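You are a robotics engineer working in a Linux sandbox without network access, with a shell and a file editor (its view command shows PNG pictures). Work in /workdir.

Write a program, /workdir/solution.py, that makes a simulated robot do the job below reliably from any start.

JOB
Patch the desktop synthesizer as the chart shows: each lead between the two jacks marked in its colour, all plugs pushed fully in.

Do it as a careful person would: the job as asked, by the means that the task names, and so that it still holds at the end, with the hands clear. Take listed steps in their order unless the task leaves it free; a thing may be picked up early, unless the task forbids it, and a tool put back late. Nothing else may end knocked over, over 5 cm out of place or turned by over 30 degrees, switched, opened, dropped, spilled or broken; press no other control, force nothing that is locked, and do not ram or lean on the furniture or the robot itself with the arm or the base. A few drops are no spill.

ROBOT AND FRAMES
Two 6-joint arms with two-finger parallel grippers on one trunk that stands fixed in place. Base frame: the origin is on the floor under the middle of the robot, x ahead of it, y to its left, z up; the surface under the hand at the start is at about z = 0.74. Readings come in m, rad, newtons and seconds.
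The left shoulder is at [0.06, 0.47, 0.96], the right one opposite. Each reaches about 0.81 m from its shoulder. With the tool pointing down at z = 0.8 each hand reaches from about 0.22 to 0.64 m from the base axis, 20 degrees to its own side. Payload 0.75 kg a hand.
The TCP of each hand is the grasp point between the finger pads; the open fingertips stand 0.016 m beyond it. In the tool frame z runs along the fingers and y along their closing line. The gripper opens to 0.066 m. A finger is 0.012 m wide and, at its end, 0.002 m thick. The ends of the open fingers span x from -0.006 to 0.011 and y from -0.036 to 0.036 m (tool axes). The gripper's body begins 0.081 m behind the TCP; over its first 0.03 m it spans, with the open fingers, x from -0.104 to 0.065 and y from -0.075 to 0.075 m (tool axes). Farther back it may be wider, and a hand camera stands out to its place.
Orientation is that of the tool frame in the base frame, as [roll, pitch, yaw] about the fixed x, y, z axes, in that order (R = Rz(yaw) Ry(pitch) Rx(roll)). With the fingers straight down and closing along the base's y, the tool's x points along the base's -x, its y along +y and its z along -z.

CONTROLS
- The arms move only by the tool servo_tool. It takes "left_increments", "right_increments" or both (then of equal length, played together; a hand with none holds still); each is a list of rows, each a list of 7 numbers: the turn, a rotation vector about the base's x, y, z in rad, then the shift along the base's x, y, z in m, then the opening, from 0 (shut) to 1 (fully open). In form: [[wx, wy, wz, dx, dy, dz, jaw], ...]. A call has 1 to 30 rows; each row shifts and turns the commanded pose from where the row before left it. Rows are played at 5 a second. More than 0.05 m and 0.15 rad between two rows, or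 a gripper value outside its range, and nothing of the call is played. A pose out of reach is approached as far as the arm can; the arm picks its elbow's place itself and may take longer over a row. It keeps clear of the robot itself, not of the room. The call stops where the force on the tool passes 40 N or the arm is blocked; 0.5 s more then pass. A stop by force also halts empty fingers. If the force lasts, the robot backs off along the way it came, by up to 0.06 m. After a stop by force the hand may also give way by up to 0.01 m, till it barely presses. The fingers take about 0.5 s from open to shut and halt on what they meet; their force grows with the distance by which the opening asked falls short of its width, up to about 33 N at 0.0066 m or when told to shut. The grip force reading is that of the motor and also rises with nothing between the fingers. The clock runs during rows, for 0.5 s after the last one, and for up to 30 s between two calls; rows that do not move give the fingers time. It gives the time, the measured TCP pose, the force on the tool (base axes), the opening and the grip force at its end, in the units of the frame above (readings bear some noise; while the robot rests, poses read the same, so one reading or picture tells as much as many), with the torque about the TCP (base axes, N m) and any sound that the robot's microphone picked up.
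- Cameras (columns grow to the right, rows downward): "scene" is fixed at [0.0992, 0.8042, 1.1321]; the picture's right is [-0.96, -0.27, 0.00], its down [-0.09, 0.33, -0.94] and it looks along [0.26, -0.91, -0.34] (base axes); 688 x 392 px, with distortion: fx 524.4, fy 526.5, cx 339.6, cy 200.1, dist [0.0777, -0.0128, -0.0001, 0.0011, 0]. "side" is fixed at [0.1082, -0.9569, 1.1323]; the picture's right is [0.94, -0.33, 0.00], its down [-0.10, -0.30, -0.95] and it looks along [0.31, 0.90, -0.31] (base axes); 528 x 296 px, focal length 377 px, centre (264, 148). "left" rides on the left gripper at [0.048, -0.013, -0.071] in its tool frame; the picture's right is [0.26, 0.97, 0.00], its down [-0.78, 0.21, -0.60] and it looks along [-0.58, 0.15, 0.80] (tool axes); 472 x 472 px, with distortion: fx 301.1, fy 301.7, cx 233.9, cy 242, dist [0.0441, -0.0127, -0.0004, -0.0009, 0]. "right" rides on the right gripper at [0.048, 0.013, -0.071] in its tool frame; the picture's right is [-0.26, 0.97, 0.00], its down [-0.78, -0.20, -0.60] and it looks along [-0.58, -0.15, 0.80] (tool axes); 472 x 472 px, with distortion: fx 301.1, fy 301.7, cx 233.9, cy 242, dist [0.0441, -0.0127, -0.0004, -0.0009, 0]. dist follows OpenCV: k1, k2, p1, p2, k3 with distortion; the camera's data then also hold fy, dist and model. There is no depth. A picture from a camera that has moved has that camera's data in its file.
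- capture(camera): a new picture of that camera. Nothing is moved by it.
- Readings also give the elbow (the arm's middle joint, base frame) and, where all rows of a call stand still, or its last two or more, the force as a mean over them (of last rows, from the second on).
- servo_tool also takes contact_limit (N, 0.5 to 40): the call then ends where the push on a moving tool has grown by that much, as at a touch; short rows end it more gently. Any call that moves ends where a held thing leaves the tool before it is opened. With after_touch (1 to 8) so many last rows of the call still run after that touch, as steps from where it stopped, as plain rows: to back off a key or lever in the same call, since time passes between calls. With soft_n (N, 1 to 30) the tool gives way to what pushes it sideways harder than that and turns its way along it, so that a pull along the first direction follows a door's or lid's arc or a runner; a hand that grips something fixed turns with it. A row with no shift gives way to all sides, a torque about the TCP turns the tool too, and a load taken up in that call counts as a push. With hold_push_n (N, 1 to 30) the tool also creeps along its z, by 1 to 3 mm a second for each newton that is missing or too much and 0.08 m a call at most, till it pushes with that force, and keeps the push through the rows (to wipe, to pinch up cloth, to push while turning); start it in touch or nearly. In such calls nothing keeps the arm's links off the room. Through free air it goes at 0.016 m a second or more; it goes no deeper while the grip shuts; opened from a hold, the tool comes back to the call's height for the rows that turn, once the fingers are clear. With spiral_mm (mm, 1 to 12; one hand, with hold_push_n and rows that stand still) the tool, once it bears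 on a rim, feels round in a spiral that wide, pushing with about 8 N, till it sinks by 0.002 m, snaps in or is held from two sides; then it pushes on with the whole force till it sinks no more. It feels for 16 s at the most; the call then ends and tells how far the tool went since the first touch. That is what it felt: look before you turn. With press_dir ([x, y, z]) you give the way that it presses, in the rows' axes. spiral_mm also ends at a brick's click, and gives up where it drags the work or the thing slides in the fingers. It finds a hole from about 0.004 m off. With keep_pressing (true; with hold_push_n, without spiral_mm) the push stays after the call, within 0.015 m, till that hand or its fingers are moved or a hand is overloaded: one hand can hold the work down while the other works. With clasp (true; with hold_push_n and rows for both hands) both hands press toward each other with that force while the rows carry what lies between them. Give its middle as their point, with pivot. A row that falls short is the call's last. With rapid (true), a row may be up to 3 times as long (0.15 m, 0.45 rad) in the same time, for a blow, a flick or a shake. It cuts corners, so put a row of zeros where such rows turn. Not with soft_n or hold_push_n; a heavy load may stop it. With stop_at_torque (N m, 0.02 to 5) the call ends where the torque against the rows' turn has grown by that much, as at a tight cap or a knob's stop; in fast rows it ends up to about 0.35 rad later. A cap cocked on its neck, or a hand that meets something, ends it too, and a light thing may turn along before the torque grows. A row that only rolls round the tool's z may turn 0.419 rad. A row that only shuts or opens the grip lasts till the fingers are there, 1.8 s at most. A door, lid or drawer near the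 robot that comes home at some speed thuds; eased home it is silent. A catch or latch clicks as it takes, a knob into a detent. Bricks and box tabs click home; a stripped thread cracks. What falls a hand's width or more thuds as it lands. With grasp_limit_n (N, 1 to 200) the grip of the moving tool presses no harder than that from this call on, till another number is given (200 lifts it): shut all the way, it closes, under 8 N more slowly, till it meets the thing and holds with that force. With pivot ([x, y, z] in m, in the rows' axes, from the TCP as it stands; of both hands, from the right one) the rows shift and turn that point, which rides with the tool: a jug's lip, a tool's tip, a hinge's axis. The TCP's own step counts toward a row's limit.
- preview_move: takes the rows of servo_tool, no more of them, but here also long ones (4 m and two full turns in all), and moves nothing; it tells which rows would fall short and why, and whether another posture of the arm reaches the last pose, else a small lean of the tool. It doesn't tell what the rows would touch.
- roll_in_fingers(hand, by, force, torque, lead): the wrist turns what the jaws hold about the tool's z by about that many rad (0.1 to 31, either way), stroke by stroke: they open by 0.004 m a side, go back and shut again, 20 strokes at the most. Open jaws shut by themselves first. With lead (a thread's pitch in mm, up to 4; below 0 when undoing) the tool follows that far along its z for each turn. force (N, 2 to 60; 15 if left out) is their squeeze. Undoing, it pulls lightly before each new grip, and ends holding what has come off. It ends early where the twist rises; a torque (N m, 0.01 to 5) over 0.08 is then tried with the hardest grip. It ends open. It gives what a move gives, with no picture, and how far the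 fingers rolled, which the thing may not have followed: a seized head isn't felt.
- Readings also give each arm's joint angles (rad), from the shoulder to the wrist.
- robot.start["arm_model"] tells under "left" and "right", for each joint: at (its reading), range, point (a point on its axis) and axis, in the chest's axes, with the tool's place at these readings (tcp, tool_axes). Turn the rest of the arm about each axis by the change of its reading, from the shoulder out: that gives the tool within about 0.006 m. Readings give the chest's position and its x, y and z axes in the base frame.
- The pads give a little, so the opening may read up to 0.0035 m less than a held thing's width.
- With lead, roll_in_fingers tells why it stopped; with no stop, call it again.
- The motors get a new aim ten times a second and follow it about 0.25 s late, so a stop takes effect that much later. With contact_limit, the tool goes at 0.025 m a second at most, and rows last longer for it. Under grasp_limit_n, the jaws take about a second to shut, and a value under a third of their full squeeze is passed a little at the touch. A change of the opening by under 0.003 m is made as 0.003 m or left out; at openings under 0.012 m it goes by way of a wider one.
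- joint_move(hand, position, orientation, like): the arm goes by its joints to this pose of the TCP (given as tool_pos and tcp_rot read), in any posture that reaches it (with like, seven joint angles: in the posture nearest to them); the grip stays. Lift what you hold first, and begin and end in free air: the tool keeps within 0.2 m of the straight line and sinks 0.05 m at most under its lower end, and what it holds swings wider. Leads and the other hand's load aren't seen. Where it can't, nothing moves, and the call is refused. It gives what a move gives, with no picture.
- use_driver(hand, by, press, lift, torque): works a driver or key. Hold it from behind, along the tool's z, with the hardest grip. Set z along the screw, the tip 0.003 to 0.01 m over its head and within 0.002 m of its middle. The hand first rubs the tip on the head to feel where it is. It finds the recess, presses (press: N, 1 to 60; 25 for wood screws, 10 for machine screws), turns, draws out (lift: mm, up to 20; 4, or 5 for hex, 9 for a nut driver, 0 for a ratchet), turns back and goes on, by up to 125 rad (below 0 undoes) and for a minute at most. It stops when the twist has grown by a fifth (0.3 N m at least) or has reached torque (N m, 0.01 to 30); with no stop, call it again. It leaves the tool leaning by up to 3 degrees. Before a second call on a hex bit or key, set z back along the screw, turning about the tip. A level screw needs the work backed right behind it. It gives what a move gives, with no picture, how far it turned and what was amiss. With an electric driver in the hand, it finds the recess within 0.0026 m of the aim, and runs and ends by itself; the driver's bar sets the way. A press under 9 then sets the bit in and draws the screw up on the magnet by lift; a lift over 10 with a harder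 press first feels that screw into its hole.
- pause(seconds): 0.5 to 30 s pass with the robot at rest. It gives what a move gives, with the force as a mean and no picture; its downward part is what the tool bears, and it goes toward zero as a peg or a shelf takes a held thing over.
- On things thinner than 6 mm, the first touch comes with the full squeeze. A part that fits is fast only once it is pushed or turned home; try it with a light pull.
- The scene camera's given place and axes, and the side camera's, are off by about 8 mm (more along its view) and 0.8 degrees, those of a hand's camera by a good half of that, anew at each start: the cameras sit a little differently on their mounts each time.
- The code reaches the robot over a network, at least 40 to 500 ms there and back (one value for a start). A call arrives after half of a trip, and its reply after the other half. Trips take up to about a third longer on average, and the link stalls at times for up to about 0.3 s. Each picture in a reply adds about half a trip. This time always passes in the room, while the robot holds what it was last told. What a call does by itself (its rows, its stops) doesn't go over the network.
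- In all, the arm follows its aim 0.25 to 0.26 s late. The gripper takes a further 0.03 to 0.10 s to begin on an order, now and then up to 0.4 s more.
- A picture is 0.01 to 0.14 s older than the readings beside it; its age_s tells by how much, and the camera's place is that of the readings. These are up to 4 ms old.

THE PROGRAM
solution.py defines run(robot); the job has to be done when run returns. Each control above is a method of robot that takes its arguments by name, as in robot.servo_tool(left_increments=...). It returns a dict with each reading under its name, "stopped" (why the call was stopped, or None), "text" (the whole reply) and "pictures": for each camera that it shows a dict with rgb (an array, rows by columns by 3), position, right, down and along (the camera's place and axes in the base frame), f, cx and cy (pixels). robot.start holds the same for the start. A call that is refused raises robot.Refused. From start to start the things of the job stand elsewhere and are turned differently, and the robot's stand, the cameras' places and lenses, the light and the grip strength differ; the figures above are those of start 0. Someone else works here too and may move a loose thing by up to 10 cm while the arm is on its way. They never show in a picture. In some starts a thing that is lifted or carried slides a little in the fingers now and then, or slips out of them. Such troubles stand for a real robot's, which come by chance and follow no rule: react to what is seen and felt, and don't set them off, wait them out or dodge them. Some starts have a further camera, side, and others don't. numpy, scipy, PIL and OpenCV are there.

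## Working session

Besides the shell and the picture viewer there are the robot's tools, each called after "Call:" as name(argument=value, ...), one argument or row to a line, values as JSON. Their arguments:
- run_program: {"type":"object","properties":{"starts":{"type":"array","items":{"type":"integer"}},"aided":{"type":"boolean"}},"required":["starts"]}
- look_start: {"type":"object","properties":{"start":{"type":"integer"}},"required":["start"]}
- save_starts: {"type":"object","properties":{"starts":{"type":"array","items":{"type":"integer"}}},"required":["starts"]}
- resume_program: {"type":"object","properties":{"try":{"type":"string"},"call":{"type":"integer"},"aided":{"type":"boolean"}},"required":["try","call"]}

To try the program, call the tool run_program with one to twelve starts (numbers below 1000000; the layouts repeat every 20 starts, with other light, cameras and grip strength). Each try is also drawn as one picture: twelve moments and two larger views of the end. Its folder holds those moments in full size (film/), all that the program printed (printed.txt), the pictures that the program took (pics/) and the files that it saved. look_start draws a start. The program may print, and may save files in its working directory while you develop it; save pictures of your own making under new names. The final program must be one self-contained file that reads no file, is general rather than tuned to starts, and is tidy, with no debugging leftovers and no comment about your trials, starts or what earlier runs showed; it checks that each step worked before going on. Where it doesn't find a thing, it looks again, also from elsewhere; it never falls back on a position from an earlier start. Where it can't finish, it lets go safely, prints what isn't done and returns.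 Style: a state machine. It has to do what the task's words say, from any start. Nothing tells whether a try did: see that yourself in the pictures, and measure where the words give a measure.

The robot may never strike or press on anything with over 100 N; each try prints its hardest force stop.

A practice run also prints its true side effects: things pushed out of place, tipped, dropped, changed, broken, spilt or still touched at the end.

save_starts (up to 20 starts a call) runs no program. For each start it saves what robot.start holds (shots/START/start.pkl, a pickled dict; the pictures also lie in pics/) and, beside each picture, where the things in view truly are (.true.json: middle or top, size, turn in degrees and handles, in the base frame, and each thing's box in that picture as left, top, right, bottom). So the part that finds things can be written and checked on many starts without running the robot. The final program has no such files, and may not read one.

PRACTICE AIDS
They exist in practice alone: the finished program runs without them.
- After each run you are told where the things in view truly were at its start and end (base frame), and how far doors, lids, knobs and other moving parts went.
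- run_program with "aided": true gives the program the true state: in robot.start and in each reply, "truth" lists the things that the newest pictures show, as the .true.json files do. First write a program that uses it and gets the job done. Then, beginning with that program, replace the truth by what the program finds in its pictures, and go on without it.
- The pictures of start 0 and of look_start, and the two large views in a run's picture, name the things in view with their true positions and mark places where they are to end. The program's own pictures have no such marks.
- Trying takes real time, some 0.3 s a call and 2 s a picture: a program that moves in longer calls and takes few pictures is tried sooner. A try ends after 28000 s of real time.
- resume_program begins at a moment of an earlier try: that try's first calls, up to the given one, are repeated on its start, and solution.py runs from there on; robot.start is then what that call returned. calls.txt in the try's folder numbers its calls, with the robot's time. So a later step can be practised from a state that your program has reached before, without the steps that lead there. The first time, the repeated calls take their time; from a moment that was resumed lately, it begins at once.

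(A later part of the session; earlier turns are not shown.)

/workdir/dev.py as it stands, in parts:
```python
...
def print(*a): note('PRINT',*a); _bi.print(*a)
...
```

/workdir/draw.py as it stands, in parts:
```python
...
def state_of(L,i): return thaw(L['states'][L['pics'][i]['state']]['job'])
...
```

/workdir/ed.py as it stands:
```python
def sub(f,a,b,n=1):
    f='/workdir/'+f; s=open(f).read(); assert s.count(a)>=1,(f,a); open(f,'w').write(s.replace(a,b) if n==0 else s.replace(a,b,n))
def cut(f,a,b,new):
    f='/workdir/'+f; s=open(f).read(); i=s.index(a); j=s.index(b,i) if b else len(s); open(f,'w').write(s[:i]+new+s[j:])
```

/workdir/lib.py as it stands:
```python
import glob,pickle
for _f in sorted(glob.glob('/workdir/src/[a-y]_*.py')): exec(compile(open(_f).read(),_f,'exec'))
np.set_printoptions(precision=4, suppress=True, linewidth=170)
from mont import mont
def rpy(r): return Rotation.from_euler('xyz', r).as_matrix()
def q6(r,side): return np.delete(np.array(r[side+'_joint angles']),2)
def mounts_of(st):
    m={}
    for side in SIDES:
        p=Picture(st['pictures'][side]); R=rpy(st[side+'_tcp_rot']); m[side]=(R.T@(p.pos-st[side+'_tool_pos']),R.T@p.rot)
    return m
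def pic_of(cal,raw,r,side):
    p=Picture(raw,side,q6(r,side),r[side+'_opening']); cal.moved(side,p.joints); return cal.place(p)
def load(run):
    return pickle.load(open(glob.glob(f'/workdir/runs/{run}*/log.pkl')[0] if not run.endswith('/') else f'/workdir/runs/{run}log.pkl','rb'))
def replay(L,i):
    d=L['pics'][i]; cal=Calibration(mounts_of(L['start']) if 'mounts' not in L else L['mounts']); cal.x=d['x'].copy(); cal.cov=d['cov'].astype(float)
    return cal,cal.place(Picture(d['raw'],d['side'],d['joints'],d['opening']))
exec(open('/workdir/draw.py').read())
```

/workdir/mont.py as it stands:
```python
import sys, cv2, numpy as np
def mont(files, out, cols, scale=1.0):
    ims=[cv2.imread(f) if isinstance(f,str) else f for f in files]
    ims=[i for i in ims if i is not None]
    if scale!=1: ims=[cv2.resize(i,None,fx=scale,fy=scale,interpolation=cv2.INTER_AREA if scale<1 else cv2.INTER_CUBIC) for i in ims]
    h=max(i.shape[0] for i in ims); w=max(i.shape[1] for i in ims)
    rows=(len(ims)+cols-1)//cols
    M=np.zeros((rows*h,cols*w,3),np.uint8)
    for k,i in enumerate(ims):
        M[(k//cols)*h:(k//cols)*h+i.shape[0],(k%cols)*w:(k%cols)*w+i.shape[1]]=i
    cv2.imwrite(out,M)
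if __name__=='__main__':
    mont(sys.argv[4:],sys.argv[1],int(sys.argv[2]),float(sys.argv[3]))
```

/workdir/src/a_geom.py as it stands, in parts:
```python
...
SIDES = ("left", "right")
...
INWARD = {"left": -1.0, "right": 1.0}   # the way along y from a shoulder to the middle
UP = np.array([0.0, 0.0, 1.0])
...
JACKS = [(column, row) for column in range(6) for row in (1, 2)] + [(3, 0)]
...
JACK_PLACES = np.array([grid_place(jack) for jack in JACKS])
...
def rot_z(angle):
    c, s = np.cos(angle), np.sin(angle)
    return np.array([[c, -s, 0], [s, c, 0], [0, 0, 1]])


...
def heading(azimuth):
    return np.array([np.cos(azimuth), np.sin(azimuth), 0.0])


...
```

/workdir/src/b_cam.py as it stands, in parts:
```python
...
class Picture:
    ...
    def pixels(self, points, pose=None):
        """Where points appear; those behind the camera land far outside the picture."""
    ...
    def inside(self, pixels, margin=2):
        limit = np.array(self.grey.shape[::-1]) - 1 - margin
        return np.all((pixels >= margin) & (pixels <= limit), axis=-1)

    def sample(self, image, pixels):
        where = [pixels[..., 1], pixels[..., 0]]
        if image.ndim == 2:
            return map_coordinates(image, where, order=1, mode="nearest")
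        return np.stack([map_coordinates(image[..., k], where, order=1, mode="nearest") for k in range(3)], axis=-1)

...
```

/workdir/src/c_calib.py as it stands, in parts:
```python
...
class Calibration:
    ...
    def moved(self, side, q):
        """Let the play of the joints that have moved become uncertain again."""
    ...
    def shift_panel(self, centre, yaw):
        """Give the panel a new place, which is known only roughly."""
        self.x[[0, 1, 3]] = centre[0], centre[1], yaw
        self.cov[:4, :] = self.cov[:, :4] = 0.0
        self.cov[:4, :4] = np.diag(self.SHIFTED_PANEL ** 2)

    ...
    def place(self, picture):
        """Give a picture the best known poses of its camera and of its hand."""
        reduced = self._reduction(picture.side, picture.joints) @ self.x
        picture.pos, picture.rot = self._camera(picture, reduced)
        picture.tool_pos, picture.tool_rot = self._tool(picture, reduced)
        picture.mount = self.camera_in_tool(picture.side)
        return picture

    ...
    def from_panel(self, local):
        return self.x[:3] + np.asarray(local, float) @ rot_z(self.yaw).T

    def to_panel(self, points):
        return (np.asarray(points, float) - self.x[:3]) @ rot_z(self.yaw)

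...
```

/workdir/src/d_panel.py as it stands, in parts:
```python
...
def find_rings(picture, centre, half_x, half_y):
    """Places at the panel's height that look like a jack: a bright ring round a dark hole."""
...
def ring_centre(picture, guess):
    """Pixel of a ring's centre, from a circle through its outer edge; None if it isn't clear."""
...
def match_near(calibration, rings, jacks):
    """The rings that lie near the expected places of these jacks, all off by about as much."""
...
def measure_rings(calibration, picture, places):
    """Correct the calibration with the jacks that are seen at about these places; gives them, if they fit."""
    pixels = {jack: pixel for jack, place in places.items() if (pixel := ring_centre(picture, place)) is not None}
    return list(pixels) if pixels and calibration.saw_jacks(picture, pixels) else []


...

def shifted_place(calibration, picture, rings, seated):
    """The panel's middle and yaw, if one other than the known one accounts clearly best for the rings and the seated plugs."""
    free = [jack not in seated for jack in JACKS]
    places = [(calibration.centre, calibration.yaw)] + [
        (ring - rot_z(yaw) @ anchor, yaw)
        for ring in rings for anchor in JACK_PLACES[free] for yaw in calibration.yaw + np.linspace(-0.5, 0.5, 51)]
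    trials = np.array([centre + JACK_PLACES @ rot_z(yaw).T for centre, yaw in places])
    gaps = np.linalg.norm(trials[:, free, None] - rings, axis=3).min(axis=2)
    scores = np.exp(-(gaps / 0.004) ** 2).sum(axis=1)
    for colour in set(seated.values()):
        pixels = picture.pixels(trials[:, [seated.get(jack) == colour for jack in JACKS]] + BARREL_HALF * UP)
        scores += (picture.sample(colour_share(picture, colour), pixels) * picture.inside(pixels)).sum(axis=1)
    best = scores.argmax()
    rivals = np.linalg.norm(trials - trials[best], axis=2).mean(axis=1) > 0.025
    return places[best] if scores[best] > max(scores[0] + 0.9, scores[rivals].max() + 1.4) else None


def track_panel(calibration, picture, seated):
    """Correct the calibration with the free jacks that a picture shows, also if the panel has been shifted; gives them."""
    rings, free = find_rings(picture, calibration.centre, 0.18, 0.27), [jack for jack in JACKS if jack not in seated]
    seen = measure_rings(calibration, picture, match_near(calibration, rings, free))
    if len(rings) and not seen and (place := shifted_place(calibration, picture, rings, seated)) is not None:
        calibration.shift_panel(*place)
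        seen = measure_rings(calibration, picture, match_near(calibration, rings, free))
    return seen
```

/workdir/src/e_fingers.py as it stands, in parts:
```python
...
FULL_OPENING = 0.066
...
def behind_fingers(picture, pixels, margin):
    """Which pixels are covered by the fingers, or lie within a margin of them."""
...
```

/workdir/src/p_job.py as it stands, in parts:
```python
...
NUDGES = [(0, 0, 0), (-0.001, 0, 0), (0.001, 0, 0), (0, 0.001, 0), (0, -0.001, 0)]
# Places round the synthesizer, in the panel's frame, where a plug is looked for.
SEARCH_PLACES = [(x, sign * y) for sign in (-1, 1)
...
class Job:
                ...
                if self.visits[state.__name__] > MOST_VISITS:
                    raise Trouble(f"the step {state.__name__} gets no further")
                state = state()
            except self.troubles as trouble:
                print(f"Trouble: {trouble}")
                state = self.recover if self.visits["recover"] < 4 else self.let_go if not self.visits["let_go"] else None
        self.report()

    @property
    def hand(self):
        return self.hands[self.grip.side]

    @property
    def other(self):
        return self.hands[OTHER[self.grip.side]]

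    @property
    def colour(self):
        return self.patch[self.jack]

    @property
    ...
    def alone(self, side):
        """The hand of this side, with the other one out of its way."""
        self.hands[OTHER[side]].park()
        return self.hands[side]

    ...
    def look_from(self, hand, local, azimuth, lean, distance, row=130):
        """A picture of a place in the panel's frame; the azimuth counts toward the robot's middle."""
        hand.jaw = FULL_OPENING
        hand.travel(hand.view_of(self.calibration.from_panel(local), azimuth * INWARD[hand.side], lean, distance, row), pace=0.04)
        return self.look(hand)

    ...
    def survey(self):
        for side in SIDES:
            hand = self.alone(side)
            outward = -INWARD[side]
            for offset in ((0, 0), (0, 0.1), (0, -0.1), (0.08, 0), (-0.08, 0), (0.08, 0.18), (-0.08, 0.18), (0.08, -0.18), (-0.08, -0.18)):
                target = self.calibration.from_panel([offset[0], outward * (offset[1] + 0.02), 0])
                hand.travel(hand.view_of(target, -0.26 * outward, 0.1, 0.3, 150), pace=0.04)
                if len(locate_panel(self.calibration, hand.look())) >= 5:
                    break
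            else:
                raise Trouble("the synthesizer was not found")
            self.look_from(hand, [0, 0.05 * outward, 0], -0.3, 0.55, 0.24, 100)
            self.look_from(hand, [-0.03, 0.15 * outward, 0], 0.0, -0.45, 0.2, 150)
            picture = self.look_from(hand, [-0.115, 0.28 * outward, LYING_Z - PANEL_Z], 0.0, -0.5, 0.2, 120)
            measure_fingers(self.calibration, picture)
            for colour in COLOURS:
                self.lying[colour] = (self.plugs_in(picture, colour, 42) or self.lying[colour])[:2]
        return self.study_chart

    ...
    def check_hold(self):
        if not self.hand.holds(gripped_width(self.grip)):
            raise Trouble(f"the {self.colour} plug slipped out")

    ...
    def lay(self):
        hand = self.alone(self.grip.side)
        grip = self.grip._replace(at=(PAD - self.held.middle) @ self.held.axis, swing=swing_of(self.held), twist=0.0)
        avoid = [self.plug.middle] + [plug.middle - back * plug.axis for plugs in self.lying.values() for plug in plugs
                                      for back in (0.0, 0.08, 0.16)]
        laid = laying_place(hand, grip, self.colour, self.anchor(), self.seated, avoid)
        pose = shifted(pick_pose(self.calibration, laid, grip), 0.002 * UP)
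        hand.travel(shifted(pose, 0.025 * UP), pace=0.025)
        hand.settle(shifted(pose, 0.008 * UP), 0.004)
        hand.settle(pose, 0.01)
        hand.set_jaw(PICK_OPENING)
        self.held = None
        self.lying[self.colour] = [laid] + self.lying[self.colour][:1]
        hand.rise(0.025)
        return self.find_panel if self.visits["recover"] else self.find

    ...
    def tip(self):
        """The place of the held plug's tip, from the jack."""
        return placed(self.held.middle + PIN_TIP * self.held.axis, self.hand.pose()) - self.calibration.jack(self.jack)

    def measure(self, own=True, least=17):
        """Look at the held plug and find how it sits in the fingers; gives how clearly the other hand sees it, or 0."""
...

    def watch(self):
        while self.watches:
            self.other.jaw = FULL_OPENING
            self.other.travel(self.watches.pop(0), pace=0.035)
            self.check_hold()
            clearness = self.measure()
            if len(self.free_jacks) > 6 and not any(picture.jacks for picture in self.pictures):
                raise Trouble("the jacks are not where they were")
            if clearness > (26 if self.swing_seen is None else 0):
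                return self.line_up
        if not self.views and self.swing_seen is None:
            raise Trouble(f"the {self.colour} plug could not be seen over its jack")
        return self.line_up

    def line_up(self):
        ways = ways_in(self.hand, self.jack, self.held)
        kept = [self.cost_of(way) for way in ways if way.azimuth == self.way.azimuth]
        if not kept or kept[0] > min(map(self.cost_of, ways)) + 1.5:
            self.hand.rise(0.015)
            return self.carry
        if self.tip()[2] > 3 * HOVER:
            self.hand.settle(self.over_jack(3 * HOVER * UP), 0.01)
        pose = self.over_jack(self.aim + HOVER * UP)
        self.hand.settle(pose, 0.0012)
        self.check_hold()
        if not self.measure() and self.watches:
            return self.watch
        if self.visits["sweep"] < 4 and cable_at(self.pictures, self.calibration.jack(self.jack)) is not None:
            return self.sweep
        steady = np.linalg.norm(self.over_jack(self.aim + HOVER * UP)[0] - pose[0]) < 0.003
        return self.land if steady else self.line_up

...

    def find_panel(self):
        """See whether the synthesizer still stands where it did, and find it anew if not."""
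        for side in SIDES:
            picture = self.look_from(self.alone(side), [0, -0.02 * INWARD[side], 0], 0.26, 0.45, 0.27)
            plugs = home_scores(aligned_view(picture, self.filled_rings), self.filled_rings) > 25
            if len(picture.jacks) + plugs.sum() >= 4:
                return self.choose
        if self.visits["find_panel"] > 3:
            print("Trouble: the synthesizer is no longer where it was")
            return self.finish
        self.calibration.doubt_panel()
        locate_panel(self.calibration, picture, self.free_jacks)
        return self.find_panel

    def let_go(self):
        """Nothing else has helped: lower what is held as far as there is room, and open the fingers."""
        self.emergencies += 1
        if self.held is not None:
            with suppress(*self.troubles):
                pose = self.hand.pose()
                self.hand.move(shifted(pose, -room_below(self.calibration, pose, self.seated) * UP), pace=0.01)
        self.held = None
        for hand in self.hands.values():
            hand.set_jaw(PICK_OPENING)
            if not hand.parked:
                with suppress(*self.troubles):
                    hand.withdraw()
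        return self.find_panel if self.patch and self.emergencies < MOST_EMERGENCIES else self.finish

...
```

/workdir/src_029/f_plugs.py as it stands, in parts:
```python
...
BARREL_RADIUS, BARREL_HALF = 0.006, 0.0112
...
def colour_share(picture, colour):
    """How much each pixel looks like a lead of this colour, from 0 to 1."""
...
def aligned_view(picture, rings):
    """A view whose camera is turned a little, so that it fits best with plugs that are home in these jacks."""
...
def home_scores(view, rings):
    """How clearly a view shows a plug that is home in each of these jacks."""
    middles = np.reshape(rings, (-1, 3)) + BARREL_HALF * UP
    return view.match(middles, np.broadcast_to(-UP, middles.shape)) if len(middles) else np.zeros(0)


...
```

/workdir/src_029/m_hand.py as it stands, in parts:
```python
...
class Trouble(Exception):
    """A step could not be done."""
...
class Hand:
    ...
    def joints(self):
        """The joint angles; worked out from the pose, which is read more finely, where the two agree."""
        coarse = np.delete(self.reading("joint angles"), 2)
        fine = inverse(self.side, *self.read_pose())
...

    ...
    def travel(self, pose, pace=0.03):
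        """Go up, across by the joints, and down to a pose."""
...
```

```bash
cd /workdir && cat > t71.py <<'EOF'
from lib import *
L=load('028_start71/'); i=114
J=state_of(L,i); cal,P=replay(L,i); seated=J['seated']
rings=find_rings(P,cal.centre,0.18,0.27); print(cal.to_panel(rings),[ring_centre(P,r) for r in rings],len(seated))
print(shifted_place(cal,P,rings,seated),cal.x[:4])
im=np.uint8(P.rgb[...,::-1]).copy()
for r in rings: cv2.circle(im,tuple(np.int32(P.pixels(r))),9,(255,255,0),1)
cv2.imwrite('v/a.png',cv2.resize(im,None,fx=1.6,fy=1.6))
EOF
python3 t71.py; for r in runs/02[348]_*; do awk '/^\[.*#.* watch/{w=1;next} /#/{w=0} w&&/meas/{print $4}' $r/out.txt | tr '\n' ' '; echo; done | cut -c1-150
```

```text
[[-0.0418 -0.1307  0.    ]
 [-0.0417 -0.0787  0.    ]] [None, None] 7
(array([ 0.4537, -0.1329,  0.7915]), np.float64(0.002836707775129465)) [ 0.456  -0.1331  0.7915 -0.0172]
2+4+ 2+5+ 4+6+ 2+2+ 1+4+ 2+5+ 2+2- 2+3+ 1+2+ 1+0- 2-1- 1+0- 1+3+ 1+2+ 1+0- 1+0- 
2+4+ 2+5+ 2+5+ 4+6+ 1+2+ 1+4+ 3+3+ 1-3+ 1+1+ 1+0- 3+3+ 1+0- 1+3+ 1+2- 1+2+ 1+1+ 
1+4+ 3+5+ 4+4+ 4+6+ 3+2+ 1+5+ 3+3+ 2+4+ 1+2+ 1+0- 2+3+ 1+1- 1+3+ 1+1- 1+2+ 1+2+ 1+1+ 
2+4+ 1+5+ 4+6+ 1+2+ 2+2+ 1+4- 2+4+ 2+5+ 2+6+ 3+3+ 2+3+ 1+2+ 1+0- 1+1- 1+1- 3+2+ 1+1- 1+3+ 1+2- 2+2+ 1+1+ 1+1+ 
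1+4+ 1+5+ 3+6+ 1+2+ 1+3- 2+2+ 1+2- 1+2- 1+3+ 0-2- 2+1- 1+1+ 
1+4+ 1+5+ 4+7+ 2+2+ 1+3+ 1+4- 3+2+ 1+4+ 1+1- 1+3+ 3+2+ 1+2+ 1+3+ 1+2- 1+1- 1+1+ 
1+4+ 1+5+ 3+6+ 1+2+ 1+4- 3+3+ 2+3+ 2+5+ 1+2- 1+0- 3+2+ 1+2+ 1+3+ 1+3+ 1+2- 1+1- 1+1+ 
1+4+ 3+5+ 3+4- 4+4+ 4+6+ 1+2+ 1+3+ 2+4+ 1+1- 2+2+ 1-1- 1+3+ 1+2- 1+2+ 1+3+ 1+0- 1+2- 1+3+ 1+0- 1+0- 1+0- 1+1+ 
3+5+ 1+2+ 4+7+ 2+1+ 1+4- 3+2+ 3+2+ 2+4+ 1+1- 1+1- 1+1- 4+2+ 1+0- 1+2+ 1+2+ 1+1+ 1+1+ 
2+4+ 2+5+ 3+7+ 2+2+ 1+4+ 3+2+ 2+3+ 1+3+ 1+2+ 2-1- 1+0- 1+0- 1+3+ 1+3+ 1+1+ 1+1+ 
1+4+ 1+5+ 3+3+ 3+6+ 3+8+ 1+2+ 1+4- 3+2+ 1+5+ 1+2+ 1+1- 3+3+ 1+2+ 1+3+ 1+2- 1+2+ 1+1+ 1+0- 
1+4+ 2+5+ 3+4+ 4+6+ 2+2+ 1+2- 2+3+ 2+4+ 1+2+ 1+3+ 4+2+ 1+1- 1+3+ 1+2- 1+2+ 1+1+ 
1+5+ 7+6+ 2+10+ 1+5+ 1+2+ 1+3+ 1+1- 1+3+ 2+1+ 2+1- 2+2+ 2+1+ 1+2+ 2+1+ 
1+4+ 2+5+ 4+5+ 4+6+ 4+5- 1+2+ 1+5+ 3+2+ 1+4+ 1+2+ 2-1- 1+1- 1+3+ 1+2- 1+3+ 2+2+ 1+1+ 
1+4+ 2+5+ 3+6+ 1+2+ 1+5+ 2+3+ 2+2- 1+1- 1+3+ 3+1- 1+1- 1+1+ 
2+4+ 2+5+ 4+7+ 2+2+ 1+4+ 1+4- 1+4+ 1+5+ 3+4+ 1+4+ 
1+4+ 2+5+ 1-6+ 2+2+ 1+4+ 2+3+ 2+3+ 1+4+ 0-2+ 1-1- 0-2+ 0-3+ 0-1- 0-2+ 0-1+ 1+1+ 
2+4+ 3+5+ 4+6+ 1+2+ 1+3+ 3+3+ 2+3+ 1+2+ 0-1- 0-2+ 0-2+ 3-1- 1+2+ 1+3+ 1+1- 2+1- 1+1+ 
2+4+ 2+5+ 3+6+ 3+6+ 2+2+ 1+4+ 1+1+ 2+3+ 1+3+ 1+1+ 2+3+ 3-1- 1+3+ 1+3+ 1+2- 1+1+ 1+0- 1+0- 
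3+5+ 1+3+ 3+6+ 3+2+ 1+2- 1+6+ 3+6+ 3+4- 1-2+ 1-3+ 2+1- 1+2+ 1+1- 1+4+ 1+2- 1-2- 0-2+ 1+0- 1+1- 
2+5+ 3+5+ 3+6+ 3+8+ 1+2+ 1+4+ 1+4+ 2+4+ 2+2+ 2+2+ 2+1- 2+3+ 1+0- 0-3+ 0-1- 0-2- 2+3- 1+1- 1+1- 1+0- 0-1- 0-1- 
1+4+ 1+5+ 1+6+ 2-4+ 1+3- 1+5+ 1+4+ 4+3- 1+1- 0-1+ 2+2+ 1+1+ 
2+4+ 2+5+ 3+7+ 1+2+ 1+5+ 3+2+ 1+4- 2+1- 1+2+ 2+3- 1+1- 1+3+ 1+1- 1+3+ 1+1- 1+1+ 
1+4+ 1+5+ 3+6+ 3+6+ 3+7+ 1+2+ 1+4- 2+3+ 2+4+ 1+2+ 1+3+ 3+3+ 1+0- 1+3+ 1+1- 1+3+ 1+2+ 1+1+ 1+0- 
4+7+ 2+7+ 1+4+ 4+3+ 2+3+ 1+1+ 1-1- 1+1+ 1+2+ 2+2+ 1+1+ 1+2+ 1+1+ 1+1+ 1+0- 1+0- 1+0- 2+2+ 
2+4+ 3+5+ 4+6+ 4+5+ 1+2+ 1+2+ 3+2+ 2+3- 1+1- 3+2+ 1+0- 1+3+ 1+1- 1+3+ 2+1+ 1+1+ 1+1+ 
1+5+ 3+5+ 3+6+ 3+2+ 1+2+ 2+3+ 2+2- 1+2- 1+0- 3+2+ 1+0- 1+3+ 1+0- 1+3+ 1+2- 1+3+ 1+2+ 1+0- 
1+4+ 2+5+ 3+6+ 1+2+ 1+5+ 2+3+ 1+2- 0-1- 1+3+ 2-1- 2+1- 0-0- 0-0- 
2+4+ 3+5+ 3+6+ 3+2+ 1+4+ 3+3+ 2+3+ 2+5+ 2+2- 1+2+ 4+2+ 1+0- 1+3+ 1+3+ 1+2- 1+1+ 1+1+ 
2+4+ 2+5+ 4+4+ 4+6+ 4+7+ 2+2+ 1+3+ 2+2+ 2+3+ 1+2+ 1+2+ 2-3- 1+2+ 1+3+ 1+1- 1+1- 1+1+ 
2+4+ 3+5+ 3+6+ 3+2+ 1+4+ 1+4+ 1+3- 2+2+ 1+2- 2+3+ 1+2+ 1+1- 1+2+ 1+2+ 2-1- 1+0- 1+2- 1+3+ 1+3+ 1+1+ 1+1+ 1+1+ 
2+4+ 2+5+ 2+7+ 1+2+ 1+4- 2+3+ 2+0- 1+2+ 1+3+ 2-2+ 1+1- 1+0- 
1+4+ 2+5+ 4+6+ 2+2+ 1+4+ 1+4+ 1+4+ 1+3- 2+3+ 1+2- 1+2+ 1-1- 1+1- 1+2- 1+3+ 1+3+ 1+2+ 1+1+ 
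1+4+ 2+5+ 4+7+ 2+2+ 1+3+ 1+4+ 1+3+ 1+4+ 2+2+ 2+3- 0-1+ 2-1- 1+2+ 1+3+ 1+2+ 1+0- 
2+4+ 3+5+ 3+5+ 3+6+ 3+8+ 2+2+ 1+2- 3+5+ 3+2+ 1+2+ 1+1- 0-2- 0-2- 1+2+ 1+1- 1+2- 1+3+ 1+3+ 2-1- 1+2- 1+2+ 1+1- 1+1- 1+0- 
4+5+ 3+6+ 1+2+ 3+4+ 3+2+ 1+2- 1+4- 1+6+ 4+2+ 2+1+ 2+2+ 1+0- 1+2- 1+3+ 1+4+ 3+2- 1+1- 1+1- 1+0- 1+1- 1+2+ 
```

View /workdir/v/a.png

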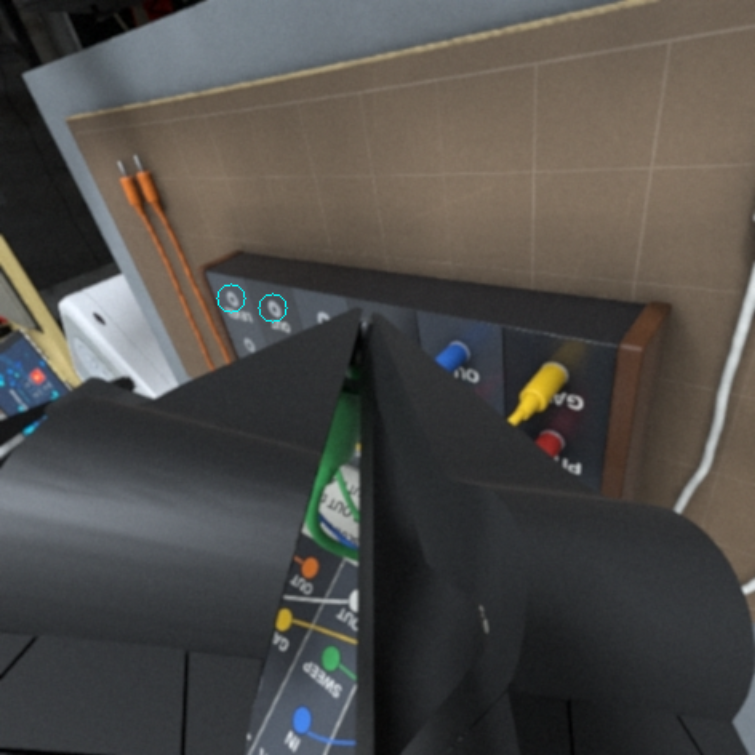

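```bash
cd /workdir && python3 - <<'EOF'
from ed import *
cut('src/d_panel.py','def shifted_place(',None,'''def shifted_place(calibration, picture, rings, seated):
    """The panel's middle and yaw, if one other than the known one accounts clearly best for the rings and the seated plugs."""
    rings, free = [ring for ring in rings if ring_centre(picture, ring) is not None], [jack not in seated for jack in JACKS]
    if not rings:
        return None
    places = [(calibration.centre, calibration.yaw)] + [
        (ring - rot_z(yaw) @ anchor, yaw)
        for ring in rings for anchor in JACK_PLACES[free] for yaw in calibration.yaw + np.linspace(-0.5, 0.5, 51)]
    trials = np.array([centre + JACK_PLACES @ rot_z(yaw).T for centre, yaw in places])
    gaps = np.linalg.norm(trials[:, free, None] - rings, axis=3).min(axis=2)
    scores = np.exp(-(gaps / 0.004) ** 2).sum(axis=1)
    for colour in set(seated.values()):
        pixels = picture.pixels(trials[:, [seated.get(jack) == colour for jack in JACKS]] + BARREL_HALF * UP)
        scores += (picture.sample(colour_share(picture, colour), pixels) * picture.inside(pixels)).sum(axis=1)
    best = scores.argmax()
    rivals = np.linalg.norm(trials - trials[best], axis=2).mean(axis=1) > 0.025
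    return places[best] if scores[best] > max(scores[0] + 0.9, scores[rivals].max() + 1.4) else None


def track_panel(calibration, picture, seated):
    """Correct the calibration with the free jacks that a picture shows, also if the panel has been shifted; gives them."""
    rings, free = find_rings(picture, calibration.centre, 0.18, 0.27), [jack for jack in JACKS if jack not in seated]
    seen = measure_rings(calibration, picture, match_near(calibration, rings, free))
    if not seen and (place := shifted_place(calibration, picture, rings, seated)) is not None:
        calibration.shift_panel(*place)
        seen = measure_rings(calibration, picture, match_near(calibration, rings, free))
    return seen
''')
EOF
cat > t72.py <<'EOF'
# overview pictures (find_panel) with the true panel pose known from before the fault
import sys
from lib import *
rng=np.random.default_rng(0)
for run in sorted(glob.glob('runs/02[569]_*')):
    L=load(run[5:]+'/'); good=None; out=[]
    for i,d in enumerate(L['pics']):
        if d['tag']=='study_chart': good=d
        if d['tag']!='find_panel' or len(out)>7: continue
        J=state_of(L,i); res=''
        for k in range(6):
            cal,P=replay(L,i); cal.x=good['x'].copy(); cal.cov=good['cov'].astype(float); cal.joints[P.side]=P.joints+1; cal.moved(P.side,P.joints)
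            ref=cal.from_panel(JACK_PLACES); size=0.015 if k<3 else 0.1
            cal.x[:2]+=size*rng.uniform(.6,1)*heading(rng.uniform(0,6.28))[:2]; cal.x[3]+=rng.uniform(-1,1)*(0.03 if k<3 else .25); cal.place(P)
            r=track_panel(cal,P,J['seated']); e=np.linalg.norm(cal.from_panel(JACK_PLACES)-ref,axis=1).mean()
            res+='.' if not r else 'R' if e<0.004 else 'n' if e<0.015 else 'W'
        out.append(f"{len(J['seated'])}/{len(find_rings(P,cal.centre,.18,.27))}:{res}")
    print(run,*out)
EOF
python3 t72.py
```

```text
runs/025_start40
runs/025_start43
runs/025_start45
runs/025_start51
runs/025_start53
runs/025_start55
runs/026_start40
runs/026_start43
runs/026_start45
runs/026_start53
runs/026_start55
runs/026_start58
runs/029_start60 1/7:.....W 1/6:...... 1/7:...... 1/6:...... 1/7:...... 1/5:...... 1/7:...W.. 1/5:......
runs/029_start61 1/12:RRRRRR 1/10:RRRRRW 1/12:RRRRRW 3/10:RRRWRR 5/7:RRRRRR 5/7:RRRRRR 5/7:RRRRRR 5/7:RRRRRR
runs/029_start63 1/11:RRRRRR 1/11:RRRRRR 1/12:RRRRRW 3/9:RRRRRR 5/6:RRRRRR 5/9:RRRRRR 5/6:RRRRRR 5/8:RRRRRR
runs/029_start73 1/11:RRRRRR 1/10:RRRWRR 1/12:RRRRRR 3/10:RRRRWR 5/7:RRRRRR 5/7:RRRRRR 5/9:RRRRRW 5/8:RRRRRR
runs/029_start75 1/12:RRRWWR 1/10:RRRRRR 1/10:RRRRRR 3/8:RRRRRR 3/7:RRRRRR 5/6:RRRRRR 5/6:RRRRRW 5/9:RRRRRR
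runs/029_start78 1/11:RRRRRR 1/10:RRRRRR 1/12:RRRWRR 3/9:RRRRRR 5/6:RRRRRR 5/8:RRRRRW 5/6:RRRRRR 5/7:RRRRRR
```

```bash
cd /workdir && python3 - <<'EOF'
from ed import *
cut('src/d_panel.py','    seen = measure_rings(calibration, picture, match_near(calibration, rings, free))\n    if not seen','        calibration.shift_panel','''    matched = match_near(calibration, rings, free)
    seen = measure_rings(calibration, picture, matched) if 3 * len(matched) >= len(rings) else []
    if not seen and (place := shifted_place(calibration, picture, rings, seated)) is not None:
''')
EOF
python3 t72.py | grep 029; cat show.py; python3 show.py 029_start60/ 2 1.0 26 27
```

```text
runs/029_start60 1/7:...... 1/6:...... 1/7:...... 1/6:...... 1/7:...... 1/5:...... 1/7:...... 1/5:......
runs/029_start61 1/12:RRRRRR 1/10:RRRRRR 1/12:RRRRRR 3/10:RRRRRR 5/7:RRRRRR 5/7:RRRRRR 5/7:RRRRRR 5/7:RRRRRR
runs/029_start63 1/11:RRRRRR 1/11:RRRRRR 1/12:RRRRRR 3/9:RRRRRR 5/6:RRRRRR 5/9:RRRRRR 5/6:RRRRRR 5/8:RRRRRR
runs/029_start73 1/11:RRRRRR 1/10:RRRRRR 1/12:RRRRRR 3/10:RRRRRR 5/7:RRRRRR 5/7:RRRRRR 5/9:RRRRRR 5/8:RRRRRR
runs/029_start75 1/12:RRRRRR 1/10:RRRRRR 1/10:RRRRRR 3/8:RRRRRR 3/7:RRRRRR 5/6:RRRRRR 5/6:RRRRRR 5/9:RRRRRR
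runs/029_start78 1/11:RRRRRR 1/10:RRRRRR 1/12:RRRRRR 3/9:RRRRRR 5/6:RRRRRR 5/8:RRRRRR 5/6:RRRRRR 5/7:RRRRRR
from lib import *
import sys
L=load(sys.argv[1]); I=[int(a) for a in sys.argv[4:]]
ims=[]
for i in I:
    im=np.ascontiguousarray(L['pics'][i]['raw']['rgb'][:,:,::-1]).astype(np.uint8); cv2.putText(im,f"{i} {L['pics'][i]['tag']}",(5,im.shape[0]-8),0,.7,(255,0,255),2); ims.append(im)
mont(ims,'v/a.png',int(sys.argv[2]),float(sys.argv[3]))
```

View /workdir/v/a.png

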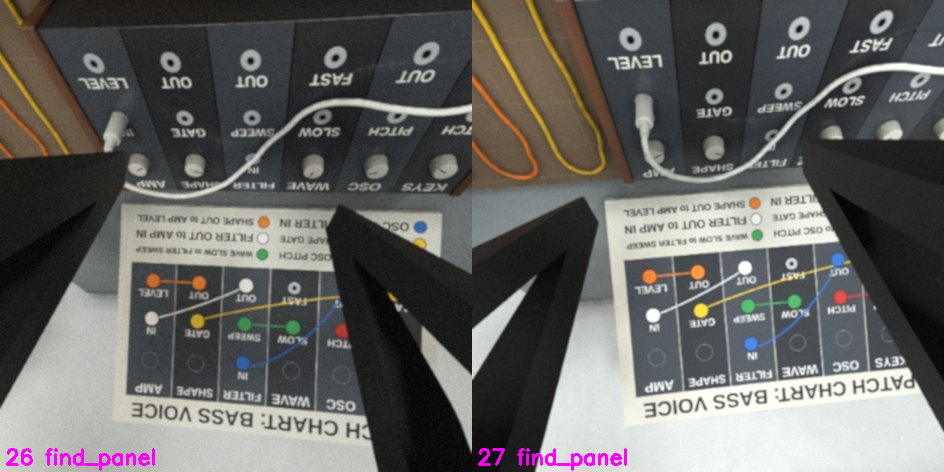

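```bash
cd /workdir && python3 - <<'EOF'
from ed import *
f='src/p_job.py'
sub(f,'''# Places round the synthesizer, in''','''# Where the synthesizer is looked for, from where it is expected: ahead, and outward on the side of the hand that looks.
PANEL_OFFSETS = [(0, 0.02), (0, 0.12), (0, -0.08), (-0.08, 0.02), (0.08, 0.02), (0.08, 0.2), (-0.08, 0.2), (0.08, -0.16), (-0.08, -0.16)]
# Places round the synthesizer, in''')
sub(f,'''            for offset in ((0, 0), (0, 0.1), (0, -0.1), (0.08, 0), (-0.08, 0), (0.08, 0.18), (-0.08, 0.18), (0.08, -0.18), (-0.08, -0.18)):
                target = self.calibration.from_panel([offset[0], outward * (offset[1] + 0.02), 0])
''','''            for x, y in PANEL_OFFSETS:
                target = self.calibration.from_panel([x, outward * y, 0])
''')
sub(f,'''    @property
    def free_jacks(self):
        return [jack for jack in JACKS if jack not in self.seated]

''','')
cut(f,'    def watch(self):','    def line_up','''    def jacks_in_place(self):
        """Whether the last pictures show jacks where they are expected, as long as enough are free for that."""
        return len(self.seated) > 5 or sum(len(picture.jacks) for picture in self.pictures) >= 2

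    def watch(self):
        while self.watches:
            self.other.jaw = FULL_OPENING
            self.other.travel(self.watches.pop(0), pace=0.035)
            self.check_hold()
            if self.measure() > (26 if self.swing_seen is None else 0) and self.jacks_in_place():
                return self.line_up
        if not self.jacks_in_place():
            raise Trouble("the jacks are not where they were")
        if not self.views and self.swing_seen is None:
            raise Trouble(f"the {self.colour} plug could not be seen over its jack")
        return self.line_up

''')
sub(f,"if not kept or kept[0] > min(map(self.cost_of, ways)) + 1.5:","if not kept or kept[0] > min(map(self.cost_of, ways)) + 1.5 or np.linalg.norm(self.tip()[:2]) > 0.03:")
cut(f,'    def find_panel(self):','    def let_go','''    def find_panel(self):
        """See that the synthesizer stands where it is thought to; a look that shows it elsewhere corrects that."""
        for (x, y), side in itertools.product(PANEL_OFFSETS[:5], SIDES):
            with suppress(*self.troubles):
                picture = self.look_from(self.alone(side), [x, -INWARD[side] * y, 0], 0.26, 0.45, 0.27)
                plugs = home_scores(aligned_view(picture, self.filled_rings), self.filled_rings) > 25
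                if picture.jacks and len(picture.jacks) + plugs.sum() >= 4 or plugs.sum() >= 6:
                    return self.choose
        print("Trouble: the synthesizer could not be found again")
        return self.finish

''')
EOF
grep -n free_jacks src/*.py dev.py; for r in runs/029_*; do sh out.sh ${r#runs/} 'aligned' | head -12 | cut -c1-80 | tr '\n' ' '; echo; done
```

```text
[110 p26] aligned 0 [0] [113 p27] aligned 0 [-2] [116 p28] aligned 0 [0] [119 p29] aligned 1 [-5] [122 p30] aligned 2 [-5] [125 p31] aligned 2 [6] [128 p32] aligned 2 [-6] [131 p33] aligned 2 [7] 
[85 p25] aligned 0 [9] [88 p26] aligned 0 [0] [91 p27] aligned 12 [35] [207 p59] aligned 9 [37 36 29] [337 p98] aligned 1 [9 6 18 10 36] [340 p99] aligned 2 [23 27 39 32 30] [376 p109] aligned 2 [-4 6 29 9 38] [405 p115] aligned 2 [10 6 23 9 29] [408 p116] aligned 7 [42 31 47 48 38] [436 p122] aligned 1 [6 10 19 10 36] [439 p123] aligned 7 [43 38 49 48 38] [456 p127] aligned 1 [9 9 23 8 38] 
[89 p25] aligned 0 [11] [92 p26] aligned 0 [5] [95 p27] aligned 12 [44] [215 p59] aligned 9 [37 36 28] [428 p111] aligned 1 [7 17 18 12 37] [431 p112] aligned 8 [34 27 44 43 38] [444 p117] aligned 1 [7 21 30 11 32] [447 p118] aligned 8 [28 19 43 39 37] [456 p121] aligned 1 [8 24 30 12 31] [459 p122] aligned 7 [30 22 44 41 47] [468 p125] aligned 1 [6 21 29 8 38] [471 p126] aligned 7 [28 18 42 44 46] 
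[88 p26] aligned 0 [3] [91 p27] aligned 0 [2] [94 p28] aligned 12 [39] [244 p72] aligned 10 [32 37 41] [379 p110] aligned 1 [8 6 12 3 10] [382 p111] aligned 2 [31 28 30 31 0] [472 p137] aligned 1 [11 5 15 13 15] [475 p138] aligned 8 [44 24 48 38 16] [507 p146] aligned 1 [11 5 24 6 4] [510 p147] aligned 8 [44 34 50 49 18] [596 p173] aligned 1 [16 2 43 6 8] [599 p174] aligned 7 [25 39 52 45 17] 
[96 p26] aligned 0 [9] [99 p27] aligned 0 [5] [102 p28] aligned 10 [39] [201 p53] aligned 8 [39 37 38] [224 p57] aligned 7 [40 38 38] [364 p95] aligned 1 [1 28 27 15 35] [393 p101] aligned 1 [17 34 23 22 29] [396 p102] aligned 6 [35 33 43 29 38] [435 p116] aligned 2 [16 30 21 24 33] [471 p128] aligned 1 [10 30 24 20 35] [474 p129] aligned 8 [28 34 47 36 34] [490 p133] aligned 3 [14 33 16 26 33] 
[94 p25] aligned 0 [9] [97 p26] aligned 0 [1] [100 p27] aligned 12 [43] [237 p65] aligned 9 [44 40 32] [416 p111] aligned 1 [0 3 16 10 39] [419 p112] aligned 4 [24 29 36 31 34] [434 p116] aligned 1 [0 3 14 8 40] [437 p117] aligned 7 [32 28 47 40 36] [491 p133] aligned 1 [-17 1 17 8 37] [494 p134] aligned 6 [15 29 48 36 42] [523 p140] aligned 1 [-1 4 15 10 37] [526 p141] aligned 6 [28 27 47 38 46] 
```

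```bash
cd /workdir && python3 - <<'EOF'
from ed import *
sub('src/p_job.py',"if picture.jacks and len(picture.jacks) + plugs.sum() >= 4 or plugs.sum() >= 6:","if 2 * len(picture.jacks) + plugs.sum() >= 6:")
EOF
cat > t73.py <<'EOF'
import sys
from lib import *
rng=np.random.default_rng(1); res=Counter(); ims=[]
def margins(calibration,picture,rings,seated,good):
    free=[jack not in seated for jack in JACKS]
    places=[(ring - rot_z(yaw) @ anchor, yaw) for ring in rings for anchor in JACK_PLACES[free] for yaw in calibration.yaw + np.linspace(-0.1, 0.1, 11)]
    trials = np.array([centre + JACK_PLACES @ rot_z(yaw).T for centre, yaw in places])
    gaps = np.linalg.norm(trials[:, free, None] - rings, axis=3).min(axis=2)
    scores = np.exp(-(gaps / 0.004) ** 2).sum(axis=1)
    for colour in set(seated.values()):
        pixels = picture.pixels(trials[:, [seated.get(jack) == colour for jack in JACKS]] + BARREL_HALF * UP)
        scores += (picture.sample(colour_share(picture, colour), pixels) * picture.inside(pixels)).sum(axis=1)
    px=picture.pixels(trials[:,free]); miss=((gaps>0.006)&picture.inside(px,10)&~behind_fingers(picture,px,8)).sum(axis=1)
    right=np.linalg.norm(trials-good,axis=2).mean(axis=1)<0.01; wrong=np.linalg.norm(trials-good,axis=2).mean(axis=1)>0.025
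    return [ (s[right].max() if right.any() else -9)-s[wrong].max() for s in (scores,scores-0.5*miss,scores-miss)]
for run in sorted(glob.glob('runs/028_*')):
    L=load(run[5:]+'/'); out=[]
    for i,d in enumerate(L['pics']):
        if d['tag']!='watch': continue
        J=state_of(L,i)
        if len(J['seated'])>3 or d['side']==J['grip'].side: continue
        cal,P=replay(L,i); track_panel(cal,P,J['seated']); good=cal.from_panel(JACK_PLACES)
        rings=find_rings(P,cal.centre,.18,.27)
        if len(rings): out.append(f"{len(J['seated'])}/{len(rings)}:"+','.join('%.1f'%m for m in margins(cal,P,rings,J['seated'],good)))
        if len(ims)<6: ims.append(np.uint8(P.rgb[...,::-1]))
    print(run[5:],*out)
mont(ims,'v/a.png',3,0.8)
EOF
python3 t73.py
```

```text
028_start60 0/8:1.0,0.5,-0.6 1/9:3.0,4.5,5.0 2/4:-0.0,0.5,1.0 3/4:1.4,1.7,1.7
028_start61 0/4:-0.0,1.0,2.0 1/5:0.5,2.0,2.5 2/6:0.2,1.5,1.0 2/7:0.9,2.4,3.9 3/2:-1.0,1.0,2.0
028_start62 0/6:0.9,-0.6,-2.1 1/5:0.3,1.8,2.6 2/6:0.3,1.5,1.0 3/2:0.0,1.0,2.0
028_start63 0/4:-0.0,1.0,2.0 1/5:0.7,2.2,2.9 2/6:1.0,1.5,1.0 3/2:0.0,1.0,2.0
028_start64 0/4:-0.0,1.0,2.0 1/6:0.8,2.3,2.8 2/6:-0.0,1.4,0.9 3/2:0.1,1.1,2.0
028_start65 0/4:-0.0,1.0,2.0 1/5:0.3,1.8,2.7 2/5:1.0,-0.0,-1.0 2/6:1.0,2.0,1.5 2/7:1.0,2.5,4.0 3/2:-0.2,0.8,1.8
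028_start66 0/4:0.0,1.5,2.0 1/5:1.0,2.5,3.0 2/6:1.0,2.0,1.8 3/2:0.0,1.0,2.0
028_start67 0/4:0.0,1.0,1.9 1/5:1.0,2.5,3.0 2/7:1.0,2.5,3.0 3/2:0.0,1.0,2.0
028_start68 0/4:-0.0,1.0,2.0 1/5:0.2,1.7,2.6 2/7:1.0,2.5,3.0 3/2:0.1,1.1,2.0
028_start69 0/4:0.0,1.0,2.0 1/5:0.2,1.7,2.8 2/7:1.0,2.5,3.0 3/2:0.2,1.2,2.0
028_start70 0/4:-0.0,1.0,2.0 1/5:-0.0,1.5,3.0 2/5:1.0,1.0,-0.0 2/6:1.0,2.0,2.0 2/8:2.0,3.5,4.0 3/2:0.1,1.1,2.0
028_start71 0/7:0.9,2.4,2.9 0/8:0.9,2.4,2.9 1/3:-0.0,3.4,3.9 2/4:0.0,0.5,-0.0 3/2:0.6,1.6,2.0
```

View /workdir/v/a.png

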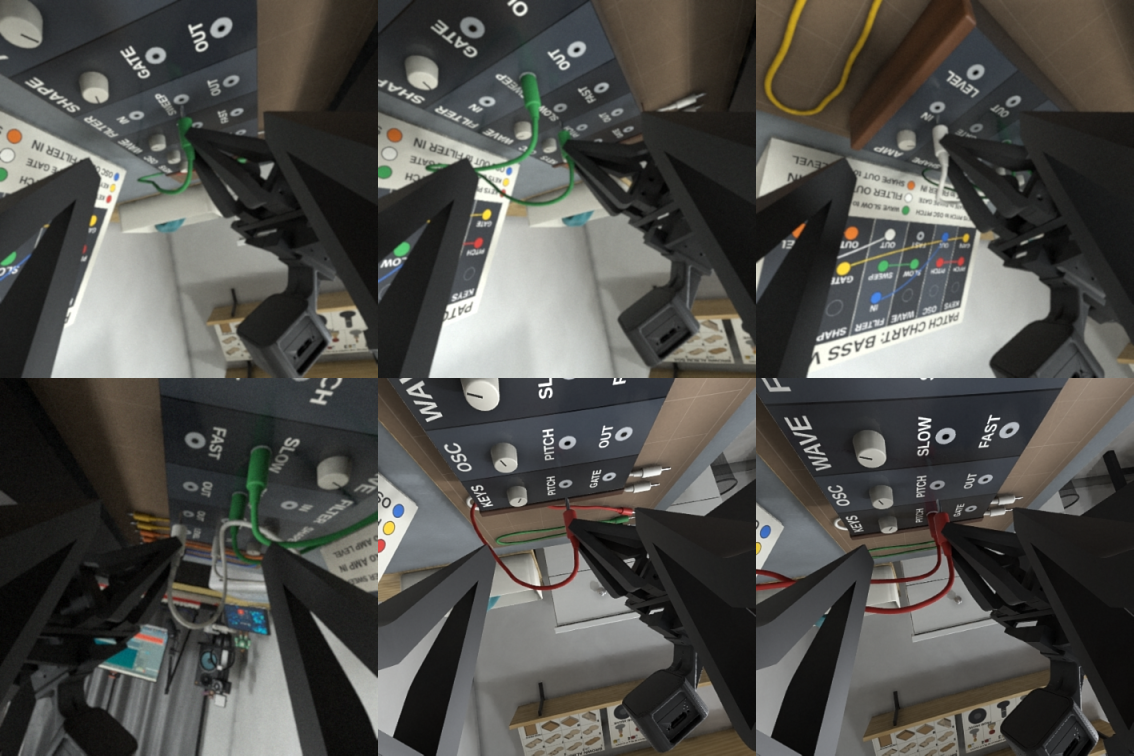

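```bash
cd /workdir && sed -i 's|    px=picture.pixels(trials\[:,free\]); miss=.*|    px=picture.pixels(trials[:,free]); size=300*RING_RADIUS*(picture.pos[2]-PANEL_Z)/((trials[:,free]-picture.pos)**2).sum(axis=2); vis=(gaps>0.006)\&picture.inside(px,10)\&~behind_fingers(picture,px,8)|; s|for s in (scores,scores-0.5\*miss,scores-miss)|for s in [scores-(vis\&(size>t)).sum(axis=1) for t in (3,4,5)]|' t73.py && python3 t73.py
```

```text
028_start60 0/8:2.0,1.0,1.0 1/9:4.0,4.0,4.0 2/4:2.0,2.0,2.0 3/4:1.4,2.4,2.4
028_start61 0/4:0.0,0.0,-0.0 1/5:2.5,0.5,0.5 2/6:1.2,1.2,0.2 2/7:1.9,0.9,0.9 3/2:1.0,0.1,0.1
028_start62 0/6:2.9,2.9,2.9 1/5:2.3,0.7,0.7 2/6:1.2,1.2,0.3 3/2:2.0,1.0,1.0
028_start63 0/4:2.0,-0.0,-0.0 1/5:2.7,0.9,0.9 2/6:1.0,2.0,1.0 3/2:2.0,1.0,1.0
028_start64 0/4:-0.0,-0.0,-0.0 1/6:0.8,0.8,0.8 2/6:0.9,0.9,-0.0 3/2:1.1,1.1,1.1
028_start65 0/4:1.0,-0.0,-0.0 1/5:2.3,0.8,0.8 2/5:0.9,1.0,1.0 2/6:2.0,1.0,1.0 2/7:2.0,1.0,1.0 3/2:1.8,0.8,0.5
028_start66 0/4:0.0,0.0,0.0 1/5:3.0,1.0,1.0 2/6:2.0,1.3,1.0 3/2:2.0,1.0,1.0
028_start67 0/4:1.0,0.0,0.0 1/5:3.0,1.0,1.0 2/7:2.0,2.0,2.0 3/2:2.0,1.0,1.0
028_start68 0/4:2.0,-0.0,-0.0 1/5:2.2,0.6,0.6 2/7:2.0,2.0,1.0 3/2:2.0,1.1,1.1
028_start69 0/4:2.0,0.0,0.0 1/5:2.2,0.8,0.8 2/7:2.0,2.0,1.0 3/2:2.0,1.2,1.2
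028_start70 0/4:2.0,-0.0,-0.0 1/5:2.0,-0.0,-0.0 2/5:1.8,-0.0,1.0 2/6:2.0,1.0,1.0 2/8:3.0,2.0,2.0 3/2:2.0,1.1,1.1
028_start71 0/7:0.9,0.9,0.9 0/8:0.9,0.9,0.9 1/3:1.0,-0.0,-0.0 2/4:-2.0,-2.0,-1.0 3/2:1.6,1.6,1.6
```

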